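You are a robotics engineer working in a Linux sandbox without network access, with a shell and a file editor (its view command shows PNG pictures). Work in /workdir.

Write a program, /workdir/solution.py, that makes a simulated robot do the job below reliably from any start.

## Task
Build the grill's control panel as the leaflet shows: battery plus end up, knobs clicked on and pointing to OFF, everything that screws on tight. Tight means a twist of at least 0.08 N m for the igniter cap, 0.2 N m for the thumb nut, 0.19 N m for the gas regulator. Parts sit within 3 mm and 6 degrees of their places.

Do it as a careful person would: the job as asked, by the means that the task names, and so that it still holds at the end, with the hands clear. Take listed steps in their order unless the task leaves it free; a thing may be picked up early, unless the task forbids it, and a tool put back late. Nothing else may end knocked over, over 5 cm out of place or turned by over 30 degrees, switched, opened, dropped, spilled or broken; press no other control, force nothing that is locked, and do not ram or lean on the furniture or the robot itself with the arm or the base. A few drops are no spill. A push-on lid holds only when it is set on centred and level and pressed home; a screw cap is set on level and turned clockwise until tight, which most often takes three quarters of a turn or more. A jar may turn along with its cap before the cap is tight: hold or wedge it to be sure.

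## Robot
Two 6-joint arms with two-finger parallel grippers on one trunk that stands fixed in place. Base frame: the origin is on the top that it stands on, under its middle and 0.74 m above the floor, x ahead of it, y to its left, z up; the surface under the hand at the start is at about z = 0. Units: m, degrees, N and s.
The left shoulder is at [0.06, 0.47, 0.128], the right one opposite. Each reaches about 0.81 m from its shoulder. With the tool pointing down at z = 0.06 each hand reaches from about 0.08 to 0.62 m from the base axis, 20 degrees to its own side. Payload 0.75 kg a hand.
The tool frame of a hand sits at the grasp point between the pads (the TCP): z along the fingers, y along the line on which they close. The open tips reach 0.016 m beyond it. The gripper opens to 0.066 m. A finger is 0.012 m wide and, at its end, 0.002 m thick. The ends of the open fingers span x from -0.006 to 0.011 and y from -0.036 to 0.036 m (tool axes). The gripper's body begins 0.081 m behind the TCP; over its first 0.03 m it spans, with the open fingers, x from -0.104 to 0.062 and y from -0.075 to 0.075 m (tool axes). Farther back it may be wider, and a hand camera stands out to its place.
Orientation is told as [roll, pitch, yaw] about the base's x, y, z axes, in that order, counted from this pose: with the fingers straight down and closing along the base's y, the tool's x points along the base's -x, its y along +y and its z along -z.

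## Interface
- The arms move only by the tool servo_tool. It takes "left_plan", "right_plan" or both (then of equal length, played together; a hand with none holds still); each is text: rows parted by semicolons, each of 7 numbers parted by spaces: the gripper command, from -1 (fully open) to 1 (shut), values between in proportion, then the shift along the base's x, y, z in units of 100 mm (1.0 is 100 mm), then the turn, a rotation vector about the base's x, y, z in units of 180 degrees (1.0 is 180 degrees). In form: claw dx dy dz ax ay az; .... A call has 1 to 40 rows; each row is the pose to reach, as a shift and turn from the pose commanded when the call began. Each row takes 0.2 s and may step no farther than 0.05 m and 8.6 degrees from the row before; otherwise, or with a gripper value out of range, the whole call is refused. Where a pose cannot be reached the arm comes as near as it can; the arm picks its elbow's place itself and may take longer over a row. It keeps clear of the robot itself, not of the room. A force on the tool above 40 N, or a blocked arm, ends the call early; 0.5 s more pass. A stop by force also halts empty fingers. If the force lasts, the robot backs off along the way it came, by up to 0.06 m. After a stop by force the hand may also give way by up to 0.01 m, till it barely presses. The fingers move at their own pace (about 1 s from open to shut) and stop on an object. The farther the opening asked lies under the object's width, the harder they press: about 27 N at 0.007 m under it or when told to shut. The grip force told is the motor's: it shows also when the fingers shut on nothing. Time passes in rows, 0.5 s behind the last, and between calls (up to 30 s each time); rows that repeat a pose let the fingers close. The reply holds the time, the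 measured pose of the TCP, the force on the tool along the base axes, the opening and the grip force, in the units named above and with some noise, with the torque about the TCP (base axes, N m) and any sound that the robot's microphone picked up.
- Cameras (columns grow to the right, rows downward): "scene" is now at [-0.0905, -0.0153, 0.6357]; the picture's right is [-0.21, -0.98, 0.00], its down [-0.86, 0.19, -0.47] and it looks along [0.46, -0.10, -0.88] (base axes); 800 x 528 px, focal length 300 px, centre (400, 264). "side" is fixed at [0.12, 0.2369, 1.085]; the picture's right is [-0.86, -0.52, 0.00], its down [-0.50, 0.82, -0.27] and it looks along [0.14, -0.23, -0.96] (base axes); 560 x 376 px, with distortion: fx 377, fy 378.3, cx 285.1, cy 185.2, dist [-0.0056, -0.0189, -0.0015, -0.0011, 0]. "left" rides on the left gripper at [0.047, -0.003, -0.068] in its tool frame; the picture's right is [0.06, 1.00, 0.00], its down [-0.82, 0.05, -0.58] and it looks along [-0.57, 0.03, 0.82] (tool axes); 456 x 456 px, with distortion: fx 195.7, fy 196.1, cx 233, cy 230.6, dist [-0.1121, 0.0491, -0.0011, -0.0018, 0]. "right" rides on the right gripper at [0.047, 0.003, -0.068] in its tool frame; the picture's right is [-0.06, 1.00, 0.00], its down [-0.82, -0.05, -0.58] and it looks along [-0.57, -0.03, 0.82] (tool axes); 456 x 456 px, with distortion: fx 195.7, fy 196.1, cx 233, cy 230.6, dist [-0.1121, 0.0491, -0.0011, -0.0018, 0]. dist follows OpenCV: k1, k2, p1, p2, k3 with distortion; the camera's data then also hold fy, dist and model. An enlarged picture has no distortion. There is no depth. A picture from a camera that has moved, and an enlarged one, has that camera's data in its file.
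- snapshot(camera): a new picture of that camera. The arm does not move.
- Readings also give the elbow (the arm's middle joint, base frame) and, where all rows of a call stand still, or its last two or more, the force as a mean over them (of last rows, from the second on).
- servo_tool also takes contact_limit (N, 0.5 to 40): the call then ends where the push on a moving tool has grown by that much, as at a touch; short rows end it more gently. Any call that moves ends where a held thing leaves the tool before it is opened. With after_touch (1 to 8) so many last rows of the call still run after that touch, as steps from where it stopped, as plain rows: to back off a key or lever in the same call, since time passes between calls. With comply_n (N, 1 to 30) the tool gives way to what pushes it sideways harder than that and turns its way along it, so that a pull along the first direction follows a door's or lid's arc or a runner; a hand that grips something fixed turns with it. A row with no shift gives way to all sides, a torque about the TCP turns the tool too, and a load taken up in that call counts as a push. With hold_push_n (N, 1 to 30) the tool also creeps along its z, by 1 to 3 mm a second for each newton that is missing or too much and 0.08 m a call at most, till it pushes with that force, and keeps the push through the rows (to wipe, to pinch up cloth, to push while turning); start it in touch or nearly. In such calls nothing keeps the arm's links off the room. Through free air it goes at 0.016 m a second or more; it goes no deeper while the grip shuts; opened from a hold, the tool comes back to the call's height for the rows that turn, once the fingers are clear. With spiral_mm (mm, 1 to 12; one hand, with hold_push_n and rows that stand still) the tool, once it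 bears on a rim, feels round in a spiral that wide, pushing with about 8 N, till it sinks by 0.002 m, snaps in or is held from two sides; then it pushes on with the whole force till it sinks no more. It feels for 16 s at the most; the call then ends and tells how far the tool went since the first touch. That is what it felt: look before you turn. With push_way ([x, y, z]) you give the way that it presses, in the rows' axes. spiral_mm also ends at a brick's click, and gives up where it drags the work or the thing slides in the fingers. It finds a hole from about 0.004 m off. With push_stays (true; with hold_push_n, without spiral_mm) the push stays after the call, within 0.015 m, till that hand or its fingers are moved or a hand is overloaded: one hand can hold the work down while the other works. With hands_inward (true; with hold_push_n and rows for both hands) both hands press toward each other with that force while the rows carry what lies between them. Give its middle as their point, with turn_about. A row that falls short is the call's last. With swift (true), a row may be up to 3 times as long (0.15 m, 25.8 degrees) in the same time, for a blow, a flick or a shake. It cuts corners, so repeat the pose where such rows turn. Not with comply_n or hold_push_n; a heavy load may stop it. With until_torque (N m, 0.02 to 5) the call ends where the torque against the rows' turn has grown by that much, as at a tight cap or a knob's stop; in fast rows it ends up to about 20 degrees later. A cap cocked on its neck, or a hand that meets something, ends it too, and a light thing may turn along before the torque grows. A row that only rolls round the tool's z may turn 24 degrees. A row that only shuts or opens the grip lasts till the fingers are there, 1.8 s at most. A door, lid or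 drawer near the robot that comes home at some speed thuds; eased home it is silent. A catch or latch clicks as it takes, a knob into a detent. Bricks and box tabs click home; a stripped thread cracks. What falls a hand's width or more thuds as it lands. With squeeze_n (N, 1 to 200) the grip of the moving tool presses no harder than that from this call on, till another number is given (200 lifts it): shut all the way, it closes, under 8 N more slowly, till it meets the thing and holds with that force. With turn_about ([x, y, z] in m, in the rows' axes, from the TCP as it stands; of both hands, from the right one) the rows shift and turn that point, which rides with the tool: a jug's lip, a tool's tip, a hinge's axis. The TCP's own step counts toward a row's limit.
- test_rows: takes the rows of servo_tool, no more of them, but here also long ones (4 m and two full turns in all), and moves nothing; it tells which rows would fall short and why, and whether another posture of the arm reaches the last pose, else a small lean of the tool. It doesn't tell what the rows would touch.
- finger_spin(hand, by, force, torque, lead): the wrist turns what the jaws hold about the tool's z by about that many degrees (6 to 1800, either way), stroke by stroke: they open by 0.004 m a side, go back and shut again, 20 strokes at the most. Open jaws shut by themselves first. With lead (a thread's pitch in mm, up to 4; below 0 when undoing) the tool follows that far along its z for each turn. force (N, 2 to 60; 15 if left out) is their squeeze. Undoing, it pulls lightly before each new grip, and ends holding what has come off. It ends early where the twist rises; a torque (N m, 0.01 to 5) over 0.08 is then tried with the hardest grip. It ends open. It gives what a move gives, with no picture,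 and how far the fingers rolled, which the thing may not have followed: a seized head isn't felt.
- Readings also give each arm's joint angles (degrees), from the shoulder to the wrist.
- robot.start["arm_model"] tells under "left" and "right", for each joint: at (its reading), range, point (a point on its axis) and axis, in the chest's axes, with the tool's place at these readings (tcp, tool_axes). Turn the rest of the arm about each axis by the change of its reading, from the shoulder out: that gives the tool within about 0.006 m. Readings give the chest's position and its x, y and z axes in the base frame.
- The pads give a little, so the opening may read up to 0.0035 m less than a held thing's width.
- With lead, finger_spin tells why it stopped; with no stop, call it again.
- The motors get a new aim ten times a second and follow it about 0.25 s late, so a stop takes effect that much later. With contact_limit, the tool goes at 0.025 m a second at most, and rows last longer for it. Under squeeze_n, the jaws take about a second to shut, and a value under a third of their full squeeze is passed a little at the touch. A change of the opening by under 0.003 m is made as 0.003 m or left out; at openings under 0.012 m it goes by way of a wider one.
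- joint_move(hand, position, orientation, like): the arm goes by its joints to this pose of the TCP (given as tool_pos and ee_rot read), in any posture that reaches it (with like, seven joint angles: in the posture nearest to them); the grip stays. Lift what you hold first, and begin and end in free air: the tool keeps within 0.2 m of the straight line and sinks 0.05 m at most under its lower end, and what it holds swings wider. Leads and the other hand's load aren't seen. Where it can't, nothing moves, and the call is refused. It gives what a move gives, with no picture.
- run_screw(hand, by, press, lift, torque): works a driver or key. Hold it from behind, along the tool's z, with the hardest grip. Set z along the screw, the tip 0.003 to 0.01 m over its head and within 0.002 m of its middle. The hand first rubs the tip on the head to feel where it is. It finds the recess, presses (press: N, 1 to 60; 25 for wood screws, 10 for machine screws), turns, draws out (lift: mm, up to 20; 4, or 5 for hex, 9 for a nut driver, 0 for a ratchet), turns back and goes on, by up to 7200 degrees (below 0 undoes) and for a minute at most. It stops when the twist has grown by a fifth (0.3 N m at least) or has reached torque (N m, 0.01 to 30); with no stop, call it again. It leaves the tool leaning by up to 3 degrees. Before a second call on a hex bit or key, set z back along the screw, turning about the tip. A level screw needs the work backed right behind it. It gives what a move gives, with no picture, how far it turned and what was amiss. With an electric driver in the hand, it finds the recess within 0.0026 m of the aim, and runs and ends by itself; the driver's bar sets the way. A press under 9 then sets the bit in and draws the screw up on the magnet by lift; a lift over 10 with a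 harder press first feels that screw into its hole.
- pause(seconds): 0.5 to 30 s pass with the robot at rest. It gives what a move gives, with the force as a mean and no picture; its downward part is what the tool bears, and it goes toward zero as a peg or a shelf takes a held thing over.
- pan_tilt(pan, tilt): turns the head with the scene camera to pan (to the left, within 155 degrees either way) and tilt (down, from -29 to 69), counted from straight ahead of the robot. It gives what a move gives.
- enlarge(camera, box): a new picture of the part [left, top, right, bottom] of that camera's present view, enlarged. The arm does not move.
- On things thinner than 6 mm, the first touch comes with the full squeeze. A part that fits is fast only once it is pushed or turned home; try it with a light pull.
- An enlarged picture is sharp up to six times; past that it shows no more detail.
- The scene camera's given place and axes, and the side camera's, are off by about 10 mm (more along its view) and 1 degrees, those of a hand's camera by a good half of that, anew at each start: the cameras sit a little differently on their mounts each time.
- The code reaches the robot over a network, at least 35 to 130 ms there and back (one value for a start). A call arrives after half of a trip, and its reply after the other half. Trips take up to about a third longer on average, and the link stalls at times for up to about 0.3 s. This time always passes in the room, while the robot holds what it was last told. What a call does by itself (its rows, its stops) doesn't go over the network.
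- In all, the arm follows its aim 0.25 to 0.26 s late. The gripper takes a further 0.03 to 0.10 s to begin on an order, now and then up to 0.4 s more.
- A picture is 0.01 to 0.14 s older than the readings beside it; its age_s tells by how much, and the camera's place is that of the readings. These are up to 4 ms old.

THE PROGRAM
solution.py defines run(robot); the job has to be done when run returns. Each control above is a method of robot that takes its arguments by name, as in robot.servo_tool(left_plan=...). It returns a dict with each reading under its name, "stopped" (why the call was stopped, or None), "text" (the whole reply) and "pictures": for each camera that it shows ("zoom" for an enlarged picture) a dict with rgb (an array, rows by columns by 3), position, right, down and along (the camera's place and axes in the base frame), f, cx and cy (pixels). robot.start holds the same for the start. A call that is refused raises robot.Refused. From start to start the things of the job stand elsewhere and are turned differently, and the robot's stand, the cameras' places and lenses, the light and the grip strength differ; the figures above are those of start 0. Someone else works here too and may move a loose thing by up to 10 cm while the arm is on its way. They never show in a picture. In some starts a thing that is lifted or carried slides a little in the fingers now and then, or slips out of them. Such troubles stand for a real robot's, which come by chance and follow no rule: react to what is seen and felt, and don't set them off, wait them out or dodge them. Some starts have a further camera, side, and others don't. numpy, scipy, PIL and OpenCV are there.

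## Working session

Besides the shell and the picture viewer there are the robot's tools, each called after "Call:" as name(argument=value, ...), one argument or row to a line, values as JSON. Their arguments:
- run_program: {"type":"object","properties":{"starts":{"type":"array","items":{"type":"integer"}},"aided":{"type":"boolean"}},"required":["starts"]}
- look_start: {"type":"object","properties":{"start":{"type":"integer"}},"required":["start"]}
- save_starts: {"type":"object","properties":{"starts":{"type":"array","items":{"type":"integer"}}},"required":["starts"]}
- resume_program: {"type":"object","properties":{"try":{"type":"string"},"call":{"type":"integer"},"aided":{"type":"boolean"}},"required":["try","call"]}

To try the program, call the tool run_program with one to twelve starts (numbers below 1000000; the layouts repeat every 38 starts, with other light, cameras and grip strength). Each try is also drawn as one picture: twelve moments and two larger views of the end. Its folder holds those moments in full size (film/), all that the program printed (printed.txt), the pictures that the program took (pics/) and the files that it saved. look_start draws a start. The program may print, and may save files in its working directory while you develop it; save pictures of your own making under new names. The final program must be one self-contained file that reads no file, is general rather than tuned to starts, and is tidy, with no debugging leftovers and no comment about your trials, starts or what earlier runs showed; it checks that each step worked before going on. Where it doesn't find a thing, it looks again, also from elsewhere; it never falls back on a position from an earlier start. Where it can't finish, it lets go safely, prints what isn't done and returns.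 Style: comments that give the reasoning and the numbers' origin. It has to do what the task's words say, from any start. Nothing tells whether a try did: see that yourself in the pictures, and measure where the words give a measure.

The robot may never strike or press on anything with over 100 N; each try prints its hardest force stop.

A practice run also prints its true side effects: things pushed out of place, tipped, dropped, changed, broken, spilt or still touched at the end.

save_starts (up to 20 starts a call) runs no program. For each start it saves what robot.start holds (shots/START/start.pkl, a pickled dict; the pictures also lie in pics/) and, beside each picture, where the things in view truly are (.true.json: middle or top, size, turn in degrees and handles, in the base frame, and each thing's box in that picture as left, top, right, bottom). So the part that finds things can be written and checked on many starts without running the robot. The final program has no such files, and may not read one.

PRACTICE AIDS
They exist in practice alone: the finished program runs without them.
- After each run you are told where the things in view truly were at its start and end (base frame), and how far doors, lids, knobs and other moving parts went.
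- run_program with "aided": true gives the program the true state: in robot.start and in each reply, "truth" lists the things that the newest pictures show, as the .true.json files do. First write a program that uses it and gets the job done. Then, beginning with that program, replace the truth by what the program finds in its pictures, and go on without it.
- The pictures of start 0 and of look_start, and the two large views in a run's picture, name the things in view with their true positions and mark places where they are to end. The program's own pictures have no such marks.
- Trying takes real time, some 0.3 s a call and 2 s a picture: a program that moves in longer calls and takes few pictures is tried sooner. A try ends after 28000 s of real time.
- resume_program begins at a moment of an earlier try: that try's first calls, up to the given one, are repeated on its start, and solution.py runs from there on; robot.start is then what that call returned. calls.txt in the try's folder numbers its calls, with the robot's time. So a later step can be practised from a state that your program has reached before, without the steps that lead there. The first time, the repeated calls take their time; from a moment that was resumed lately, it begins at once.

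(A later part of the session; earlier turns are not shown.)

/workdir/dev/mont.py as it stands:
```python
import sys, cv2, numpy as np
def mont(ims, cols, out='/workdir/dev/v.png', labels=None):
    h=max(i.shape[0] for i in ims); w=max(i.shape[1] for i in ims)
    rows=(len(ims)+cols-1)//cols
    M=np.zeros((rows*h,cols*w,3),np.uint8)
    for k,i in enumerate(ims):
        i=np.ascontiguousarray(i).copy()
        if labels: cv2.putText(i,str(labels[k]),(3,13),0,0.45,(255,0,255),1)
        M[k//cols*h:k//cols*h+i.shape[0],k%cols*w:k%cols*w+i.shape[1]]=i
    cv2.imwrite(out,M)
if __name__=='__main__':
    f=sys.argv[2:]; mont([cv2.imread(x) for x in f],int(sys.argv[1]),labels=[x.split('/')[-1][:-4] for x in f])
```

```bash
cd /workdir; cat src/p6_plan.py
```

```text
# ---------------------------------------------------------------------------------------------
# Planning: which hand, which grip, and by which way
# ---------------------------------------------------------------------------------------------

TRAVEL_HEIGHT = 115.0       # the finished work is under 100 mm high
RELAY = 60.0                # a grip that costs more is weighed against setting the part down between
TILTS = range(-45, 46, 5)
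PAD, TIPS = (3, 0, 11), [(-2, 0, 16), (8, 0, 16)]       # the middle and the end of the pads, in the tool's frame

# The part is taken at pose start and brought to pose end, which is its seat if the plan is final.
Plan = collections.namedtuple("Plan", "cost grip start end final")
NO_PLAN = Plan(np.inf, None, None, None, False)


def cheapest(plans):
    return min(plans, key=lambda plan: plan.cost, default=NO_PLAN)


class Grip:
    """How a hand takes a part. G: the tool's pose in the part's frame; clear: the rise that takes the fingers off it."""

    def __init__(self, arm, G, width, clear, cost, spare=20):
        self.arm, self.G, self.width, self.clear, self.cost = arm, G, width, clear, cost
        self.opening = min(width + spare, OPEN)


def standing_grip(arm, kind, tilt, yaw, width, tip, cost=0):
    turn = hand_pose((0, 0, 0), yaw, tilt)
    # The middle of the pads lies off the roll axis; a part that is to spin belongs on the axis.
    pad = carry(turn, (1, 0, 11) if kind.torque and not tilt else PAD)
    G = shifted(turn, (-pad[0], -pad[1], tip - carry(turn, TIPS)[:, 2].min()))
    return Grip(arm, G, width, kind.height - tip + 8, cost + tilt ** 2 / 40)


def clearance(cloud, T, shapes):
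    """How near the shapes, given in the frame T, come to the cloud's points."""
    least = 30.0
    for shape in shapes:
        box = carry(T, shape.bounds(least))
        near = np.all([(axis > low) & (axis < high) for axis, low, high in zip(cloud.T, box.min(0), box.max(0))], 0)
        if near.any():
            least = min(least, shape.distance(carry(inv(T), cloud[near])).min())
    return least


def lowest_point(T, shapes):
    return min(carry(T, np.vstack(shape.hulls))[:, 2].min() for shape in shapes)


def over_table(T, opening):
    """The room under the hand's body, less 5 mm for the arm's faults; none if the fingers would dig in."""
    heights = [carry(T, hull)[:, 2].min() for hull in hand_shape(round(opening)).hulls]
    return min(heights[4:]) - 5 if min(heights[:4]) > -1.5 else 0


def strain(arm, poses, rise):
    """A cost for working near the joints' limits, at the poses and on the way down to them."""
    leeway = np.minimum(arm.leeway(poses), arm.leeway(pose(Z * rise) @ poses))
    room = arm.base_room(poses)
    return np.where((leeway > 2) & (room > -20), 60 / np.maximum(leeway, 2) + np.maximum(0, 12 - room) ** 2 / 15, np.inf)


class Planner:
    def __init__(self, bench):
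        self.bench = bench

    def cloud(self, but=None):
        return np.asfortranarray(np.vstack([carry(T, shape.cloud) for shape, T in self.bench.scenery(but)]))

    def best_turn(self, grip, parts, rise, opening, cloud):
        """Of a part's like poses, the one at which the hand works with most ease: (cost, pose)."""
        tools = parts @ grip.G
        strains = strain(grip.arm, tools, rise)
        hand = hand_shape(round(opening))
        best = np.inf, None
        for k in np.argsort(strains):
            if strains[k] >= best[0]:
                break
            if any(length(gap(tools[k], T) / (15, 15, 200, 3, 3, 3)) < 1 for T in grip.arm.refused):
                continue
            room = min(over_table(tools[k], opening),
                       *(clearance(cloud, shifted(tools[k], Z * up), [hand]) for up in (0, rise)))
            if room > 1 and strains[k] + 40 / room < best[0]:
                best = strains[k] + 40 / room, parts[k]
        return best

    def plan(self, thing, seat):
        """The next move for a part: to its seat if that can be done at once, else to a better place or pose."""
        cloud, tilt = self.cloud(but=thing), tilt_of(thing.T)
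        best = self.mounting(thing, seat, cloud) if tilt < 30 else NO_PLAN
        if tilt > 8 or best.grip is None:
            best = cheapest([best, self.righting(thing, cloud)])
        return best if best.grip else self.righting(thing, cloud, rolls=(-36, -24, -12, 12, 24, 36))

    def mounting(self, thing, seat, cloud):
        kind, starts, ends, plans = thing.kind, {}, {}, []
        grips = [(tilt, standing_grip(arm, kind, tilt, *way))
                 for tilt in TILTS for arm in self.bench.arms for way in kind.grips]
        for tilt, grip in sorted(grips, key=lambda each: each[1].cost):
            if cheapest(plans).cost < min(2 * grip.cost + 8, RELAY):
                break
            start = self.best_turn(grip, thing.T @ kind.turns, grip.clear, grip.opening, cloud)
            end = (np.inf, None) if kind.torque and tilt else self.best_turn(
                grip, self.bench.manifold @ seat @ kind.turns, kind.mouth + 10, grip.width + 10, cloud)
            plans.append(Plan(2 * grip.cost + start[0] + end[0], grip, start[1], end[1], True))
            for options, (cost, T) in ((starts, start), (ends, end)):
                if cost + grip.cost < options.get((grip.arm, tilt), [np.inf])[0]:
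                    options[grip.arm, tilt] = cost + grip.cost, grip, T
        if cheapest(plans).cost > RELAY and starts and ends:
            plans += self.relays(kind, list(starts.values()), list(ends.values()), cloud)
        return cheapest(plan for plan in plans if np.isfinite(plan.cost))

    def free_spots(self, points, cloud):
        """Poses all over the table (spots by turns), and the room that they leave around the given points."""
        floor = np.full((160, 280), 255, np.uint8)      # 5 mm cells
        origin = np.array([-50, -700])
        cells = np.round((cloud[cloud[:, 2] < TRAVEL_HEIGHT, :2] - origin) / 5).astype(int)
        floor[tuple(np.clip(cells, 0, np.array(floor.shape) - 1).T)] = 0
        free = 5 * cv2.distanceTransform(floor, cv2.DIST_L2, 5)
        spots = np.array([pose((x, y, 0)) for x in range(140, 541, 20) for y in range(-420, 421, 20)])
        spots = spots[:, None] @ np.array([pose(turn=Z * yaw) for yaw in ALL_ROUND])
        foot = points[::len(points) // 80 + 1, :2]
        cells = np.round((spots[..., :2, :2] @ foot.T + spots[..., :2, 3:] - origin[:, None]) / 5).astype(int)
        return spots, free[np.clip(cells[..., 0, :], 0, 159), np.clip(cells[..., 1, :], 0, 279)].min(-1)

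    def relays(self, kind, starts, ends, cloud):
        """Plans that set the part down on a free place, from where another grip can mount it."""
        spots, room = self.free_spots(kind.shape.cloud, cloud)
        usable = room > 10
        if not usable.any():
            return []
        choices = []
        for options in (starts, ends):
            costs = np.full((len(options), *usable.shape), np.inf)
            for row, (cost, grip, _) in zip(costs, options):
                row[usable] = cost + grip.cost + strain(grip.arm, spots[usable] @ grip.G, grip.clear)
            choices.append(costs if kind.period else costs.min(2, keepdims=True))
        bound = choices[0].min(0) + choices[1].min(0) + 400 / np.maximum(room if kind.period else room[:, :1], 1)
        plans = []
        for spot, yaw in zip(*np.unravel_index(np.argsort(bound, axis=None)[:40], bound.shape)):
            legs = []
            for options, costs in zip((starts, ends), choices):
                cost, grip, T = options[np.argmin(costs[:, spot, yaw])]
                ease, there = self.best_turn(grip, spots[spot, yaw] @ kind.turns, grip.clear, grip.opening, cloud)
                legs.append((cost + grip.cost + ease, grip, T, there))
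            if np.isfinite(bound[spot, yaw]):
                plans.append(Plan(legs[0][0] + legs[1][0] + 400 / room[spot, yaw], *legs[0][1:], False))
        return plans

    def berth(self, kind, grip, R, cloud):
        """A free place to set a part down, turned like R but for its heading, where the hand can also
        take it again: from above if it settles on its foot, else leaning toward its top. (cost, pose)."""
        T = kind.lying(R)
        spots, room = self.free_spots(carry(T, kind.shape.cloud), cloud)
        spots, room = spots[room > 10], room[room > 10]
        lean, heading = 45 * (tilt_of(T) > kind.steady + 10), np.degrees(np.arctan2(T[1, 2], T[0, 2]))
        again = [hand_pose(Z * 25, heading, lean), hand_pose(Z * 25, heading + 180, -lean)]
        costs = np.min([strain(grip.arm, spots @ tool, 50) for tool in again], axis=0) + 1500 / room
        order = np.argsort(costs + strain(grip.arm, spots @ T @ grip.G, grip.clear))
        options = [(np.inf, None)]
        for k in order[:30]:
            ease, there = self.best_turn(grip, (spots[k] @ T)[None], grip.clear, grip.opening, cloud)
            options.append((costs[k] + ease, there))
        return min(options, key=lambda each: each[0])

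    def waist_grips(self, thing, rolls):
        """Grips square to a part's axis, however it lies: (G, spare opening, cost, lean, the level line to turn it about)."""
        kind, T = thing.kind, thing.T
        width, height = kind.waist
        axis, floor = T[:3, 2], carry(T, kind.skin)[:, 2].min()
        heading = np.degrees(np.arctan2(axis[1], axis[0]))
        headings = ALL_ROUND if abs(axis[2]) > 0.99 else (heading, heading + 180)
        for heading, lean, roll, spare in itertools.product(headings, range(-60, 61, 3), rolls, (20, 9)):
            level = hand_pose((0, 0, 0), heading, lean)
            tool = pose(turn=axis * roll) @ level
            tool = shifted(tool, carry(T, Z * height) - carry(tool, PAD))
            # The pads are 10 mm wide, so they may sit up to 5 mm high to keep off the table.
            opening = min(width + spare, OPEN)
            lift = max(0, floor + 1.5 - carry(tool, np.vstack(hand_shape(round(opening)).hulls[:4]))[:, 2].min())
            if lift < 5 and over_table(shifted(tool, Z * lift), opening) > 1:
                cost = (lean ** 2 + 4 * roll ** 2) / 80 + 25 * (spare < 20)
                yield inv(T) @ shifted(tool, Z * lift), spare, cost, lean, level[:3, 1]

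    def righting(self, thing, cloud, rolls=(0,)):
        """Takes a part by its waist, the hand leaning one way, and sets it down leaning the other way.
        That turns it by up to 90 degrees: onto its foot, or from its head onto its side."""
        kind, T, plans = thing.kind, thing.T, []
        for G, spare, cost, lean, line in self.waist_grips(thing, rolls) if kind.waist else ():
            tilt = np.degrees(np.arctan2(np.cross(Z, T[:3, 2]) @ line, T[2, 2]))
            goals = [(share * kind.steady, 25 * share ** 2) for share in (-1, -0.5, 0, 0.5, 1)]
            goals += [(goal, 100 + 2 * (abs(goal) - 90)) for goal in (-96, -90, 90, 96) if abs(tilt) > 110]
            goals += [(tilt, 400)]      # merely carried to where it is easier to turn
            for goal, extra in goals:
                turn = wrap(goal - tilt)
                R = pose(turn=line * turn) @ T
                if abs(lean + turn) <= 60 and over_table(kind.lying(R) @ G, kind.waist[0] + 10) > 1:
                    grips = [Grip(arm, G, kind.waist[0], max(kind.height, 2 * kind.radius), 0, spare) for arm in self.bench.arms]
                    plans += [Plan(cost + extra + (lean + turn) ** 2 / 80, grip, T, R, False) for grip in grips]
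        taken = []
        for plan in sorted(plans, key=lambda each: each.cost):
            if plan.cost > cheapest(taken).cost + 20:
                break
            ease, _ = self.best_turn(plan.grip, T[None], plan.grip.clear, plan.grip.opening, cloud)
            room = over_table(kind.lying(plan.end) @ plan.grip.G, kind.waist[0] + 10)
            taken.append(plan._replace(cost=plan.cost + ease + 40 / room))
        for plan in sorted(taken, key=lambda each: each.cost)[:8]:
            cost, there = self.berth(kind, plan.grip, plan.end, cloud) if np.isfinite(plan.cost) else (np.inf, None)
            if np.isfinite(cost):
                return plan._replace(cost=plan.cost + cost + RELAY, end=there)
        return NO_PLAN

    def rise(self, arm, T, shapes):
        """Poses from T straight up to the travel height."""
        poses = [T]
        while lowest_point(poses[-1], shapes) < TRAVEL_HEIGHT:
            poses.append(arm.within_reach(shifted(T, Z * 4 * len(poses))))
        return poses

    def route(self, arm, start, goal, load=None, but=None):
        """Joint readings that lead up, over and down to the goal, clear of everything."""
        shapes = [hand_shape(round(arm.width))] + ([load] if load else [])
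        up, down = self.rise(arm, start, shapes), self.rise(arm, goal, shapes)[::-1]
        ends = arm.joints(np.array([up[-1], down[0]]))
        # Where the direct way is not clear, the hand turns over the open middle of its own side.
        inward = np.sign(-arm.shoulder[1])
        middle = [arm.place((45 * inward, 0, 90, 0, 90, roll)) for roll in ends[:, 5]]
        middle = [pose(T[:3, 3] * (1, 1, 0) + 220 * Z, T[:3, :3]) for T in middle]
        cloud, routes = self.cloud(but), []
        for vias in ([], middle[:1], middle[1:], middle):
            stops = [up[-1], *vias, down[0]]
            over = np.vstack([arm.sweep(a, b) for a, b in zip(stops, stops[1:])])
            poses = arm.place(over[::2] + arm.error)
            room = min(min(clearance(cloud, T, shapes), lowest_point(T, shapes) - 80) for T in poses)
            routes.append((room, over))
            if room > 14:
                break
        room, over = max(routes, key=lambda each: each[0])
        if room < 2:
            raise Setback(f"there is no clear way for the {arm.side} arm")
        return np.vstack([arm.readings_for(np.array(up)), over, arm.readings_for(np.array(down))])
```

```bash
cd /workdir; cat src/p7_job.py
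```

```text
# ---------------------------------------------------------------------------------------------
# Handling the parts
# ---------------------------------------------------------------------------------------------

LOOK_HEIGHT = 102.0         # a part's foot passes over the finished work at this height


class Job:
    def __init__(self, robot):
        self.robot = robot
        self.bench = Bench(robot)
        self.planner = Planner(self.bench)
        self.survey = Survey(self.bench)
        self.arm = self.grip = self.thing = None        # the hand at work, its grip and its part
        self.taken = None                               # the pose that the part was taken from
        self.hold = self.gripped = None                 # the part's pose in the tool's frame: now, and at first

    def travel(self, arm, goal):
        load = None if self.hold is None else Shape().add(self.thing.kind.shape, self.hold)
        # A way that ends a few millimetres short of its course is simply taken up again from there.
        if not arm.follow(self.planner.route(arm, arm.tool, goal, load, but=self.thing)):
            if arm.reply["stopped"]:
                raise Setback(f"the {arm.side} arm stopped: {arm.reply['stopped']}")
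            arm.run(self.planner.route(arm, arm.tool, goal, load, but=self.thing))

    def park(self, but=None):
        for arm in sorted(self.bench.arms, key=lambda each: each is not self.arm):
            if arm is not but and length(gap(arm.tool, arm.rest)) > 30:
                self.travel(arm, arm.rest)

    # Looking

    def sight(self, reach):
        """Finds the part anew with the hand's camera, within reach of where it was.
        False if it turns out to lie another way than was thought."""
        thing, kind, arm = self.thing, self.thing.kind, self.arm
        view = arm.look(carry(thing.T, kind.shape.bounds(reach)), border=0.03)
        others = self.survey.others(but=thing)
        found = near = locate(kind.shape, [thing.T], view, reach, (8, 8, 2, 0.7, 0.7, 6), others)
        if kind.waist and (not thing.sure or near.support < 0.55):
            # From afar, a disc on its head looks much like one on its foot.
            wood = self.survey.wood(view)
            tilts = (0, 180) if near.support > 0.7 and tilt_of(near.T) < 4 else range(0, 181, 15)
            rival = recognise(kind, thing.middle, view, 20, wood, others, tilts)
            if kind.misfit(near.T, rival.T) > 4 or rival.support > near.support + 0.1:
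                found = max(near, rival, key=lambda each: merit(view, kind.shape, each, wood, others))
        if found.support < 0.55:
            self.bench.loose.remove(thing)
            raise Setback(f"the {kind.name} is not where it was")
        thing.T, thing.sure = found.T, True
        return found is near

    def sight_held(self):
        """Finds how the part sits in the fingers; False if it does not show there.
        All of this is reckoned in the tool's frame."""
        arm, shape = self.arm, self.thing.kind.shape
        view = arm.look(carry(arm.tool @ self.hold, shape.bounds(8)), border=0.03)
        view.camera, fingers = arm.mount, [(fingers_shape(round(arm.width)), pose(), 1.5)]
        # A picture tells little along its line of sight, so the pose that it was gripped at weighs in.
        found = fit(shape, self.hold, [view], (0.7, 0.3, 0.7, 0.5, 0.5, 0.7), fingers, (8, 5, 3, 2), self.gripped)
        # Between flat pads it can only slide along them and pivot about the line on which they close.
        pivots = [pose(Z * 11, Y * angle) @ pose(Z * -11) @ self.hold for angle in range(-48, 49, 6)]
        slid = locate(shape, pivots, view, 12, (4, 0.5, 4, 0.7, 8, 0.7), fingers)
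        if slid.support > max(found.support + 0.08, 0.5) and abs(slid.T[1, 3] - self.hold[1, 3]) < 2.5:
            found, self.gripped = slid, slid.T
        if found.support >= 0.5:
            self.hold = found.T
        return found.support >= 0.5

    def check_hold(self):
        """Makes sure that the part still sits in the fingers about as it was meant to."""
        if not self.sight_held():
            raise Setback(f"the {self.thing.kind.name} does not show in the fingers")
        if self.thing.kind.misfit(self.hold, inv(self.grip.G)) > 12:
            raise Setback(f"the {self.thing.kind.name} has turned in the fingers")

    def sight_work(self, seat):
        """The manifold's pose as the hand's camera sees it around a seat."""
        arm, reach, expected = self.arm, max(70, self.thing.kind.radius + 20), self.bench.manifold
        view = arm.look(carry(expected @ seat, corners((-reach, reach), (-45, 45), (-20, 30))), border=0.03)
        found = locate(self.bench.work, [expected], view, 10, (4, 4, 3, 0.4, 0.4, 0.7), self.in_the_way())
        if found.support < 0.45:
            raise Setback("the manifold is not where it was")
        return found.T

    def in_the_way(self):
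        held = self.thing.T if self.hold is None else self.arm.tool @ self.hold
        return [self.arm.fingers(), (self.thing.kind.shape, held, 2)]

    def sight_seat(self, seat):
        """The pose that the part is to come to."""
        kind, mounted = self.thing.kind, self.bench.mounted
        work = self.sight_work(seat)
        if kind.onto is None:
            return work @ seat
        # The part that it goes on has about a millimetre of play in its own seat.
        host = min((each for each in mounted if each.kind is kind.onto), key=lambda each: length(gap(each.T, seat)[:2]))
        view = self.arm.look(carry(work @ host.T, host.kind.shape.bounds(8)), border=0.03)
        others = [(each.kind.shape, work @ each.T, 0.5) for each in mounted if each is not host]
        found = fit(host.kind.shape, work @ host.T, [view], (1, 1, 0.3, 0.3, 0.3, 0.3), self.in_the_way() + others)
        top = carry(found.T, Z * host.kind.height)
        return shifted(work @ seat, (top - carry(work @ seat, Z * (top - (work @ seat)[:3, 3])[2])) * (1, 1, 0))

    def inspect(self, seat):
        """Looks at a part that has been let go on the work; returns its pose in the manifold's frame."""
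        arm, thing, shape = self.arm, self.thing, self.thing.kind.shape
        work = self.sight_work(seat)
        view = arm.look(carry(work @ seat, shape.bounds(15)), border=0.03)
        others = [arm.fingers(), (self.bench.work, work, 0.5)]
        # On the seat's axis its height shows well; a part that hangs askew fits only when let lean.
        fits = [fit(shape, shifted(work @ seat, Z * up), [view], (0.7, 0.7, 2, lean, lean, 4), others)
                for up, lean in [(0, 0.5), (5, 0.5), (10, 0.5), (4, 5), (10, 5)]]
        found = max(fits, key=lambda each: each.support + 0.06 * (each is fits[0]))
        if found.support < 0.5:
            thing.sure = False
            raise Setback(f"the {thing.kind.name} does not show in its seat")
        thing.T = found.T
        return inv(work) @ found.T

    def seek(self, kind):
        """Looks over the table with the hands' cameras, first around the place of the last work."""
        near = self.arm.tool[:3, 3] if self.thing is None else self.thing.T[:3, 3]
        lookouts = [(arm, hand_pose(arm.shoulder * (1, 1, 0) + euler("Z", waist) @ (reach, 0, 150), waist))
                    for arm in self.bench.arms for waist in np.linspace(arm.low[0] + 4, arm.high[0] - 4, 5)
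                    for reach in (220, 380, 530)]
        self.thing = None
        for arm, T in sorted(lookouts, key=lambda each: length(each[1][:3, 3] - near)):
            T = arm.within_reach(T)
            if clearance(self.planner.cloud(), T, [hand_shape(round(OPEN))]) < 25 or not arm.can_take(T):
                continue
            self.park(but=arm)
            self.arm = arm
            self.travel(arm, T)
            views = [arm.look(carry(T, corners((-100, 90), span, [150])), border=0) for span in ((-190, 10), (-10, 190))]
            self.survey.comb(arm.look, views, np.mean([self.survey.wood(view) for view in views], axis=0))
            if any(thing.kind is kind for thing in self.bench.loose):
                return
        raise Setback(f"no {kind.name} is to be seen")

    # Taking and setting down

    def pick(self, thing, plan):
        """Takes a part up; False if a close look calls for another plan."""
        self.arm, self.grip, self.thing = plan.grip.arm, plan.grip, thing
        arm, grip, kind, thing.T = self.arm, self.grip, thing.kind, plan.start
        arm.grip(grip.opening)
        self.travel(arm, shifted(thing.T @ grip.G, Z * (grip.clear + 8)))
        if not self.sight(20) or length(gap(plan.start, thing.T) * (1, 1, 0, 1, 1, 1)) > 15:
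            return False
        arm.go(shifted(thing.T @ grip.G, Z * grip.clear), within=2)
        arm.go(shifted(thing.T @ grip.G, Z * 5), stride=15)
        if not self.sight(6):
            return False
        arm.go(thing.T @ grip.G, within=1)
        arm.grip(0)
        # The fingers bring its axis midway between them.
        self.taken, hold = thing.T, inv(arm.tool) @ thing.T
        along = Z * (carry(inv(hold), PAD)[2])
        turn = pose(turn=swing(hold[:3, 2], hold[:3, 2] * (1, 0, 1)))[:3, :3] @ hold[:3, :3]
        self.hold = self.gripped = pose(carry(hold, along) * (1, 0, 1) - turn @ along, turn)
        if abs(arm.width - grip.width) > 5:
            self.release()
            raise Setback(f"the fingers did not close on the {kind.name} as expected")
        arm.go(shifted(arm.tool, Z * 10), stride=10)
        if not self.sight_held():
            arm.go(thing.T @ grip.G, stride=5, pressing=True)
            self.release()
            raise Setback(f"the {kind.name} does not show in the fingers")
        # Above its foot plate the arm's base stands out farther than it looks, to about 110 mm.
        outward = (thing.middle - arm.shoulder) * (1, 1, 0)
        short = 122 + min(kind.radius, 30) - length(outward)
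        if short > 0:
            arm.go(shifted(arm.tool, unit(outward) * short + Z * 3), stride=10)
        return True

    def release(self):
        """Opens the fingers and lifts them off the part."""
        arm, grip = self.arm, self.grip
        arm.relax()
        self.thing.T, self.hold = arm.tool @ self.hold, None
        arm.grip(min(grip.width + 10, OPEN))
        arm.go(arm.within_reach(shifted(arm.tool, Z * grip.clear)), stride=15)

    def set_down(self, T):
        arm, thing, kind = self.arm, self.thing, self.thing.kind
        self.travel(arm, shifted(T @ self.grip.G, Z * 25))
        self.sight_held()
        # If it has turned in the fingers, the hand makes up for that where it has the room.
        tool = T @ inv(self.hold)
        if over_table(tool, OPEN) < 1 or arm.leeway(tool) < 2:
            tool = T @ self.grip.G
            tool = shifted(tool, -Z * min(carry(tool @ self.hold, kind.skin)[:, 2].min(), carry(tool, TIPS)[:, 2].min()))
        arm.go(shifted(tool, Z * 5))
        arm.go(shifted(tool, Z * -2.5), stride=4, pressing=True)
        self.release()
        if 4 < tilt_of(thing.T) < kind.steady + 8:
            thing.T = pose(thing.middle * (1, 1, 0), pose(turn=swing(thing.T[:3, 2], Z))[:3, :3] @ thing.T[:3, :3])
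        thing.sure = False
        self.sight(15)

    # Mounting

    def align(self, seat):
        """Brings the part to just above the mouth of its seat; returns the seat's pose."""
        arm, kind = self.arm, self.thing.kind
        over = shifted(self.bench.manifold @ seat, Z * (LOOK_HEIGHT - seat[2, 3])) @ inv(self.hold)
        # The part would hide its seat, so the look is taken with the part held aside.
        if kind is PANEL:
            aside = 60 * over[:3, 1] * np.sign(over[:3, 1] @ (arm.shoulder - over[:3, 3]))
        else:
            aside = -(kind.radius + 10) * unit(over[:3, 0] * (1, 1, 0))
        self.travel(arm, arm.within_reach(shifted(over, aside)))
        self.check_hold()
        place = self.sight_seat(seat)

        def tool_at(height):
            return arm.within_reach(shifted(place, Z * (kind.mouth + height)) @ inv(self.hold))

        top = tool_at(max(LOOK_HEIGHT - seat[2, 3] - kind.mouth, 9))
        arm.run(np.vstack([arm.line(arm.tool, top), arm.line(top, tool_at(9))]), stride=20)
        self.check_hold()
        for attempt in range(6):
            # Coming from above, all joints already lean on their friction the way they will go on.
            arm.run(np.vstack([arm.line(arm.tool, tool_at(9)), arm.line(tool_at(9), tool_at(3))]), stride=6)
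            miss = gap(arm.tool @ self.hold, place)
            if length(miss[:2]) + abs(np.radians(miss[5])) * kind.radius * bool(kind.period) < 0.6 + 0.15 * attempt:
                break
        return place

    def height_over(self, place):
        """How far the part stands above where it should come to rest."""
        return (self.arm.tool @ self.hold - place)[2, 3] - self.thing.kind.rest

    def lower(self, place):
        """Lowers the part from where it is until it bears on something."""
        # The arm gives about 1 mm to each newton, so an aim 9 mm below the part presses gently.
        for height in np.maximum(np.arange(self.height_over(place) - 12, -16, -9), -4):
            self.arm.go(shifted(place, Z * (self.thing.kind.rest + height)) @ inv(self.hold), stride=4, pressing=True)
            if self.height_over(place) > height + 6:
                break

    def insert(self, seat):
        """Sets the part into or onto its seat, feeling for it where it catches; returns the seat's pose."""
        arm, kind = self.arm, self.thing.kind
        for _ in range(4):
            place = self.align(seat)
            self.lower(place)
            for _ in range(2):
                if self.height_over(place) < 2.5:
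                    return place
                if self.height_over(place) > kind.mouth - kind.rest - 4:
                    # It has caught on the rim and may have slid along it, so it starts afresh over the middle.
                    arm.go(shifted(place, Z * (kind.mouth + 6)) @ inv(self.hold), stride=5)
                    arm.go(shifted(place, Z * (kind.mouth + 1)) @ inv(self.hold), stride=5)
                arm.relax()
                arm.push(10, spiral_mm=3)
                self.lower(shifted(place, gap(place, arm.tool @ self.hold)[:3] * (1, 1, 0)))
            if self.height_over(place) < 3:
                return place
            arm.relax()
            arm.go(shifted(arm.tool, Z * (kind.mouth + 5 - self.height_over(place))), stride=6)
        raise Setback(f"the {kind.name} does not go into its seat")

    def regrip(self, place, roll):
        """Lets go of a part on its thread, rolls the hand and takes hold again with the roll axis on the thread's."""
        arm = self.arm
        arm.relax()
        arm.grip(self.grip.width + 9)
        arm.roll(roll)
        turn = pose(turn=swing(arm.tool[:3, 2], -place[:3, 2]))[:3, :3] @ arm.tool[:3, :3]
        arm.go(pose(place[:3, 3] + Z * (self.grip.G[2, 3] + 1), turn), within=1)
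        arm.grip(0)
        if abs(arm.width - self.grip.width) > 5:
            raise Setback(f"the {self.thing.kind.name} has come off its thread")

    def tighten(self, place, roll):
        """Turns on in small steps, from a fresh grip; returns the highest twist that was felt."""
        arm, twists = self.arm, [0.0]
        self.regrip(place, roll)
        while len(twists) < 8 and max(twists) < self.thing.kind.torque + 0.11:
            arm.roll(arm.read[5] + arm.lag[5] + 3, turn=2)
            twists.append(arm.reply[arm.side + "_torque"][2])
        return twists

    def screw(self, place):
        arm, kind = self.arm, self.thing.kind
        if length(carry(self.hold, Z * 10)[:2]) > 3 or angle_between(self.hold[:3, 2], -Z) > 2.5:
            self.regrip(place, -168)
        for _ in range(12):
            if not arm.roll(168, turn=12, until_torque=0.08):
                twists = []
                for roll in (0, 20, -25, 35, -10):
                    twists.append(max(self.tighten(place, roll)))
                    if sum(twist > kind.torque + 0.1 for twist in twists) == 2:
                        return
                if max(twists) > kind.torque + 0.07:
                    return
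            self.regrip(place, -168)
        raise Setback(f"the {kind.name} does not come tight")

    def press_home(self):
        for force in (20, 25, 30):
            self.arm.relax()
            self.arm.push(force)
            if self.arm.clicked:
                return
        raise Setback(f"the {self.thing.kind.name} does not click")

    def mount(self, T):
        arm, thing, kind = self.arm, self.thing, self.thing.kind
        seat = inv(self.bench.manifold) @ T
        arm.clicked = False
        place = self.insert(seat)
        try:
            if kind.torque:
                self.screw(place)
            elif kind.clicks:
                self.press_home()
        finally:
            self.release()
        found = self.inspect(seat)
        if length(gap(seat, found)[:3]) > 3 or kind.misfit(seat, found) > 5:
            raise Setback(f"the {kind.name} does not sit in its place")
        self.bench.loose.remove(thing)
        self.bench.mounted.append(Thing(kind, found))
        self.bench.work = Shape().add(self.bench.work, pose()).add(kind.shape, found)

    # The whole job

    def fill(self, kind, seat):
        """Brings a part of a kind to a seat, in as many moves as that takes."""
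        for _ in range(20):
            if not any(thing.kind is kind for thing in self.bench.loose):
                self.seek(kind)
            plans = {thing: self.planner.plan(thing, seat) for thing in self.bench.loose if thing.kind is kind}
            # One that lies on the work comes first, since it may be in the seat's way.
            thing = min(plans, key=lambda each: plans[each].cost - 1000 * each.raised)
            plan = plans[thing]
            if plan.grip is None:
                raise Setback(f"no hand can take the {kind.name}")
            self.park(but=plan.grip.arm)
            if all(plan.grip.arm.can_take(T @ plan.grip.G) for T in (plan.start, plan.end)) and self.pick(thing, plan):
                if plan.final:
                    return self.mount(plan.end)
                self.set_down(plan.end)
        raise Setback(f"the {kind.name} cannot be brought to its seat")

    def prepare(self):
        self.bench.calibrate()
        self.bench.spot_leaflet()
        self.survey.run()

    def clear_hands(self):
        """Sets down what is held, on a free place, and takes both arms aside."""
        if self.hold is not None and self.arm.width < 2:
            self.bench.loose.remove(self.thing)
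            self.hold = None
        if self.hold is not None:
            _, there = self.planner.berth(self.thing.kind, self.grip, self.taken, self.planner.cloud(but=self.thing))
            self.set_down(self.taken if there is None else there)
        self.park()

    def recover(self):
        self.clear_hands()
        self.bench.check_manifold()
        self.survey.run()

    def build(self):
        """Goes through the leaflet's steps. After a setback it takes stock anew and tries the step again."""
        setbacks = collections.Counter()
        troubled = False
        while len(self.bench.mounted) < len(STEPS):
            done = len(self.bench.mounted)
            try:
                if self.bench.leaflet is None:
                    self.prepare()
                elif troubled:
                    self.recover()
                troubled = False
                self.fill(*STEPS[done])
            except (Setback, self.robot.Refused):
                setbacks[done] += 1
                troubled = True
                if setbacks[done] > 7:
                    raise


def run(robot):
    job = Job(robot)
    try:
        job.build()
    except (Setback, robot.Refused) as reason:
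        left = ", ".join(kind.name for kind, _ in STEPS[len(job.bench.mounted):])
        print(f"Not finished, because {reason}. Still to be mounted: {left}.")
    try:
        job.clear_hands()
    except (Setback, robot.Refused) as reason:
        print(f"The hands could not be cleared, because {reason}.")
```

```bash
cd /workdir; cat dev/h.py; cat dev/lg.sh dev/sv.py dev/ins.py dev/ed.py; cat dev/cfg.json; ls runs | tail -30; df -h /workdir | tail -1
```

```text
# dev harness: logs to log.txt, keeps fitted views in views/, prints a short summary
import os,sys,time,pickle,traceback,json
np.set_printoptions(precision=1,suppress=True,linewidth=200)
_log=open('log.txt','w'); os.makedirs('views',exist_ok=True); _S=dict(n=0,calls=0,truth={},job=None,last=None,cmd={},depth=0)
_NAME={'gas valve':'valve','knob bezel':'bezel','burner knob':'knob','thumb nut':'thumb nut','spark igniter':'igniter','igniter battery':'battery','front panel':'panel','igniter cap':'igniter cap','gas regulator':'regulator','gas manifold':'manifold'}
_CFG=json.load(open('/workdir/dev/cfg.json'))
def L(*a):
  if a: print(f"[{_S['calls']}]",*[round(x,2) if isinstance(x,float) else x for x in a],file=_log,flush=True)
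def _read(r,s): return pose(1000*np.array(r[s+'_tool_pos']),euler('xyz',r[s+'_ee_rot'])@FINGERS_DOWN)
class _Rob:
    def __init__(s,r,start): s.r=r; s.start=start; s.Refused=r.Refused
    def __getattr__(s,n):
        f=getattr(s.r,n)
        def call(**k):
            _S['calls']+=1; r=f(**k); _S['last']=r
            if r.get('truth'): _S['truth']=r['truth']
            std=('time_s','left_','right_','chest','head','text','pictures','stopped','truth')
            ex={a:str(b)[:150] for a,b in r.items() if not a.startswith(std) and 'joints allow' not in a}
            if r.get('stopped') or (ex and n not in('enlarge','snapshot') and 'every row is in reach' not in ex) or n=='finger_spin': L('  !',n,{a:b for a,b in k.items() if 'plan' not in a},str(r.get('stopped'))[16:80],ex)
            for sd in ('left','right'):
                if n=='servo_tool' and sd+'_plan' in k:
                    row=np.array(k[sd+'_plan'].split(';')[-1].split(),float)[1:]*np.repeat((100,180),3)
                    c=_S['cmd'][sd]=moved(_S['cmd'].get(sd,_read(s.start,sd)),row)
                    L('   c',sd[0],k[sd+'_plan'].count(';')+1,'at',_read(r,sd)[:3,3],'cmd-read',gap(_read(r,sd),c),'F',np.array(r[sd+'_ft_force']),'w',r[sd+'_width']*1000,'el',r[sd+'_joint angles'][3])
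            return r
        return call
def _true(name,near):
    c=[t for t in _S['truth'] if _NAME.get(t['name'])==name]
    if not c: return None
    return min(c,key=lambda t:length(np.array(t['centre'][:2])*1000-near[:2]))
def _rel():
    j=_S['job']; th=j.thing
    if th is None: return ''
    T=th.T if j.hold is None else j.arm.tool@j.hold
    if th in j.bench.mounted: T=j.bench.manifold@T
    t=_true(th.kind.name,T[:3,3]); m=_true('manifold',T[:3,3])
    if not t: return ''
    M=pose((m['centre'][0]*1000,m['centre'][1]*1000,0),Z*m['yaw']) if m else j.bench.manifold
    return f"TRUE {carry(inv(M),np.array(t['centre'])*1000)} foot {t['foot_top_z'][0]*1000:.0f} yaw {wrap(t['yaw']-yaw_of(M)):.0f} tilt {t['tilt']}"
def _keep(who,shape,guess,view,f,others):
    _S['n']+=1; L(f'   v{_S["n"]} {who} sup',f.support,f.count,'moved',gap(guess,f.T))
    p,t,_=view.outline(shape,f.T,others); px,n=view.across(f.T,p,t) if len(p) else (np.zeros((0,2)),)*2
    ok=np.zeros(0,bool)
    if len(p): off,cl=view.find_edges(px,n,2); ok=(abs(off)<1.6)&(cl>.25)
    j=_S['job']; hand=j.arm and j.arm.tool
    cv2.imwrite(f'views/{_S["n"]}.jpg',view.rgb[...,::-1],[cv2.IMWRITE_JPEG_QUALITY,93])
    pickle.dump(dict(who=who,px=px.astype(np.float32),ok=ok,T=f.T,guess=guess,camera=view.camera,f=view.f,cx=view.centre[0]+.5,cy=view.centre[1]+.5,kind=j.thing and j.thing.kind.name,tool=hand,width=j.arm and j.arm.width,sup=f.support,
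        mounted=[(t.kind.name,t.T) for t in j.bench.mounted]),open(f'views/{_S["n"]}.pkl','wb'))
_locate,_fit=locate,fit
_QUIET=('identify','calibrate','find_camera','<genexpr>','<listcomp>','<lambda>')
def locate(shape,guesses,view,reach,spread,others=(),**k):
    f=_locate(shape,guesses,view,reach,spread,others,**k); who=sys._getframe(1).f_code.co_name
    if who not in _QUIET: _keep(who,shape,guesses[0],view,f,others)
    return f
def fit(shape,T,views,spread,others=(),*a,**k):
    f=_fit(shape,T,views,spread,others,*a,**k); who=sys._getframe(1).f_code.co_name
    if who not in _QUIET: _keep(who,shape,T,views[0],f,others)
    return f
def _wrap(cls,name,before=None,after=None):
    f=getattr(cls,name)
    def g(s,*a,**k):
        if before: L(*before(s,*a,**k))
        r=f(s,*a,**k)
        if after: L(*(after(s,r,*a,**k) or ()))
        return r
    setattr(cls,name,g)
def _force(j): return np.array(j.arm.reply[j.arm.side+'_ft_force'])
_KINDS={k.name:k for k in LEAFLET_ORDER+[STAND]}
def _save(j):
    b=j.bench; st={k:v for k,v in j.robot.start.items()}
    pickle.dump(dict(start=st,calls=_S['calls'],cmd=_S['cmd'],manifold=b.manifold,leaflet=b.leaflet,loose=[(t.kind.name,t.T) for t in b.loose],mounted=[(t.kind.name,t.T) for t in b.mounted],
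      arms=[{k:getattr(a,k) for k in('lag','error','claw','read','width','mount')} for a in b.arms],head=(b.head.told,b.head.mount),wood=getattr(j.survey,'wood',None)),open(f'state{len(b.mounted)}.pkl','wb'))
    return ('STATE',len(b.mounted),'t',_S['last'].get('time_s'))
def _load(robot,path):
    d=pickle.load(open(path,'rb')); j=Job(_Rob(robot,d['start'])); b=j.bench; _S.update(calls=d['calls'],cmd=d['cmd'])
    b.manifold,b.leaflet=d['manifold'],d['leaflet']; b.loose=[Thing(_KINDS[n],T) for n,T in d['loose']]; b.mounted=[Thing(_KINDS[n],T) for n,T in d['mounted']]
    for t in b.mounted: b.work=Shape().add(b.work,pose()).add(t.kind.shape,t.T)
    for a,v in zip(b.arms,d['arms']): a.__dict__.update(v)
    b.head.told,b.head.mount=d['head']; j.prepare=lambda:None
    return j
_wrap(Job,'pick',lambda s,g,t,T:('PICK',t.kind.name,g.arm.side,'tilt',g.tilt,'w',g.width,T[:2,3],'q',g.arm.joints(T@g.G)),lambda s,r,g,t,T:(' picked w',s.arm.width,'F',s.arm.squeeze,'hold-nominal',gap(inv(g.G),s.hold)))
_wrap(Job,'set_down',lambda s,T:('SETDOWN',T[:2,3]),lambda s,r,T:(' set',gap(T,s.thing.T)))
_wrap(Job,'align',lambda s,seat:(' ALIGN',seat[:3,3],'q',s.arm.joints(s.bench.manifold@seat@inv(s.hold))),lambda s,r,seat:(' aligned',gap(r,s.arm.tool@s.hold),'hold-nominal',gap(inv(s.grip.G),s.hold),_rel()))
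_wrap(Job,'lower',None,lambda s,r,p,*a:(' lowered',r,gap(p,s.arm.tool@s.hold),'F',_force(s)))
_wrap(Arm,'push',None,lambda s,r,f,**k:(' pushed z',s.tool[2,3],'F',_force(_S['job'])))
_wrap(Arm,'roll',None,lambda s,r,to,**k:('  roll',r,s.read[5],'z',s.tool[2,3],'w',s.width,'tq',s.reply[s.side+'_torque'][2],_rel()) if k.get('until_torque') else None)
_wrap(Job,'tighten',None,lambda s,r,p,roll:('  tighten',r,'w',s.arm.width,'walk',gap(p,s.arm.tool)[:2],_rel()))
_wrap(Job,'mount',None,lambda s,r,T:(' MOUNTED',s.thing.kind.name,gap(inv(s.bench.manifold)@T,s.thing.T),_rel()))
_wrap(Job,'fill',None,lambda s,r,*a:_save(s))
_wrap(Job,'prepare',None,lambda s,r,*a:_save(s))
_wrap(Survey,'run',None,lambda s,r:('SURVEY',[(t.kind.name,*t.T[:2,3].round().astype(int).tolist()) for t in s.bench.loose]))
_init=Setback.__init__
def _sb(s,m): _init(s,m); L('SETBACK',m); print('!',_S['calls'],m)
Setback.__init__=_sb
def _slide(j):
    t=_true(j.thing.kind.name,(j.arm.tool@j.hold)[:3,3])
    return (carry(inv(j.arm.tool),np.array(t['centre'])*1000)-carry(j.hold,j.thing.kind.shape.bounds().mean(0)),t['tilt']) if t else ''
_wrap(Job,'sight_held',None,lambda s,r:('   held',gap(inv(s.grip.G),s.hold),'w',s.arm.width,'true-est',*_slide(s)))
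def run(robot):
    j=_S['job']=_load(robot,_CFG['resume']) if robot.start.get('time_s')!=0 else Job(_Rob(robot,robot.start)); t0=time.process_time(); w0=time.time()
    try: j.run()
    except Exception: L(traceback.format_exc()); print(traceback.format_exc().splitlines()[-1])
    print('mounted',len(j.bench.mounted),'cpu',round(time.process_time()-t0),'wall',round(time.time()-w0))
#!/bin/bash
# lg.sh RUNPREFIX [from] [to] : the log without the single fits
awk -v a=${2:-0} -v b=${3:-99999} '{n=substr($1,2)+0} /^\[/{on=(n>=a&&n<=b)} on' /workdir/runs/$1*/log.txt | grep -Ev "${V:- v[0-9]+ | c [lr] }" | grep -v SURVEY | sed 's/  */ /g' | cut -c1-${W:-330}
# sv.py RUN cols n1 n2 ... : overlay pictures of logged fits
import sys,pickle,glob,cv2,numpy as np
sys.path.insert(0,'/workdir/dev')
from mont import mont
run=glob.glob(f'/workdir/runs/{sys.argv[1]}*')[0]; ims=[]; lab=[]
for n in sys.argv[3:]:
    raw=n.endswith('r'); n=n.rstrip('r')
    im=cv2.imread(f'{run}/views/{n}.jpg'); d=pickle.load(open(f'{run}/views/{n}.pkl','rb'))
    if not raw:
        for a,ok in zip(d['px'],d['ok']): cv2.circle(im,(int(a[0]*16),int(a[1]*16)),9,(0,255,0) if ok else (255,0,255),-1,cv2.LINE_AA,4)
    ims.append(im); lab.append(f"{n} {d['who']} {d['sup']:.2f}")
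mont(ims,int(sys.argv[2]),labels=lab)
import sys,glob,re
for f in sorted(glob.glob(f'/workdir/runs/{sys.argv[1]}*/log.txt')):
    L=[re.sub(' +',' ',l.strip()) for l in open(f)]; kind=None; row=[]
    for i,l in enumerate(L):
        if 'PICK' in l: kind=l.split('PICK ')[1][:5]
        m=re.search(r'lowered (\S+) (\[.*?\])',l)
        if m:
            row.append(f"{kind}:{float(m[1]):.0f}")
            if float(m[1])>2.5 and len(sys.argv)>2:
                al=[x for x in L[:i] if 'aligned' in x][-1]; sp=[x for x in L[i:i+8] if 'spiral' in x]
                print('  ',kind,al.split('hold')[0].split('aligned')[1],al.split('TRUE')[-1][:22] if 'TRUE' in al else '','low',m[2],sp and sp[0].split('None')[-1][:150])
    print(f.split('/')[-2],*row)
def sub(path,a,b,n=1):
    path='/workdir/src/'+path if '/' not in path else path
    s=open(path).read(); assert s.count(a)>=1,(path,a); open(path,'w').write(s.replace(a,b,n))
def between(path,a,b,new):
    path='/workdir/src/'+path if '/' not in path else path
    s=open(path).read(); i=s.index(a); j=s.index(b,i) if b else len(s); open(path,'w').write(s[:i]+new+s[j:])
{"resume":"/workdir/runs/031_start0/state9.pkl"}
018_start1
019_start1
020_start0
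021_start0
022_start0
023_start0
024_start0
025_start0
026_start0
027_start0
028_start0
029_start0
030_start0
031_start0
032_start0
033_start0
034_start1
034_start2
034_start3
034_start4
034_start5
034_start6
034_start7
034_start8
035_start10
035_start11
035_start13
035_start14
035_start17
035_start9
/dev/vda        252G  4.7G   77G   6% /
```

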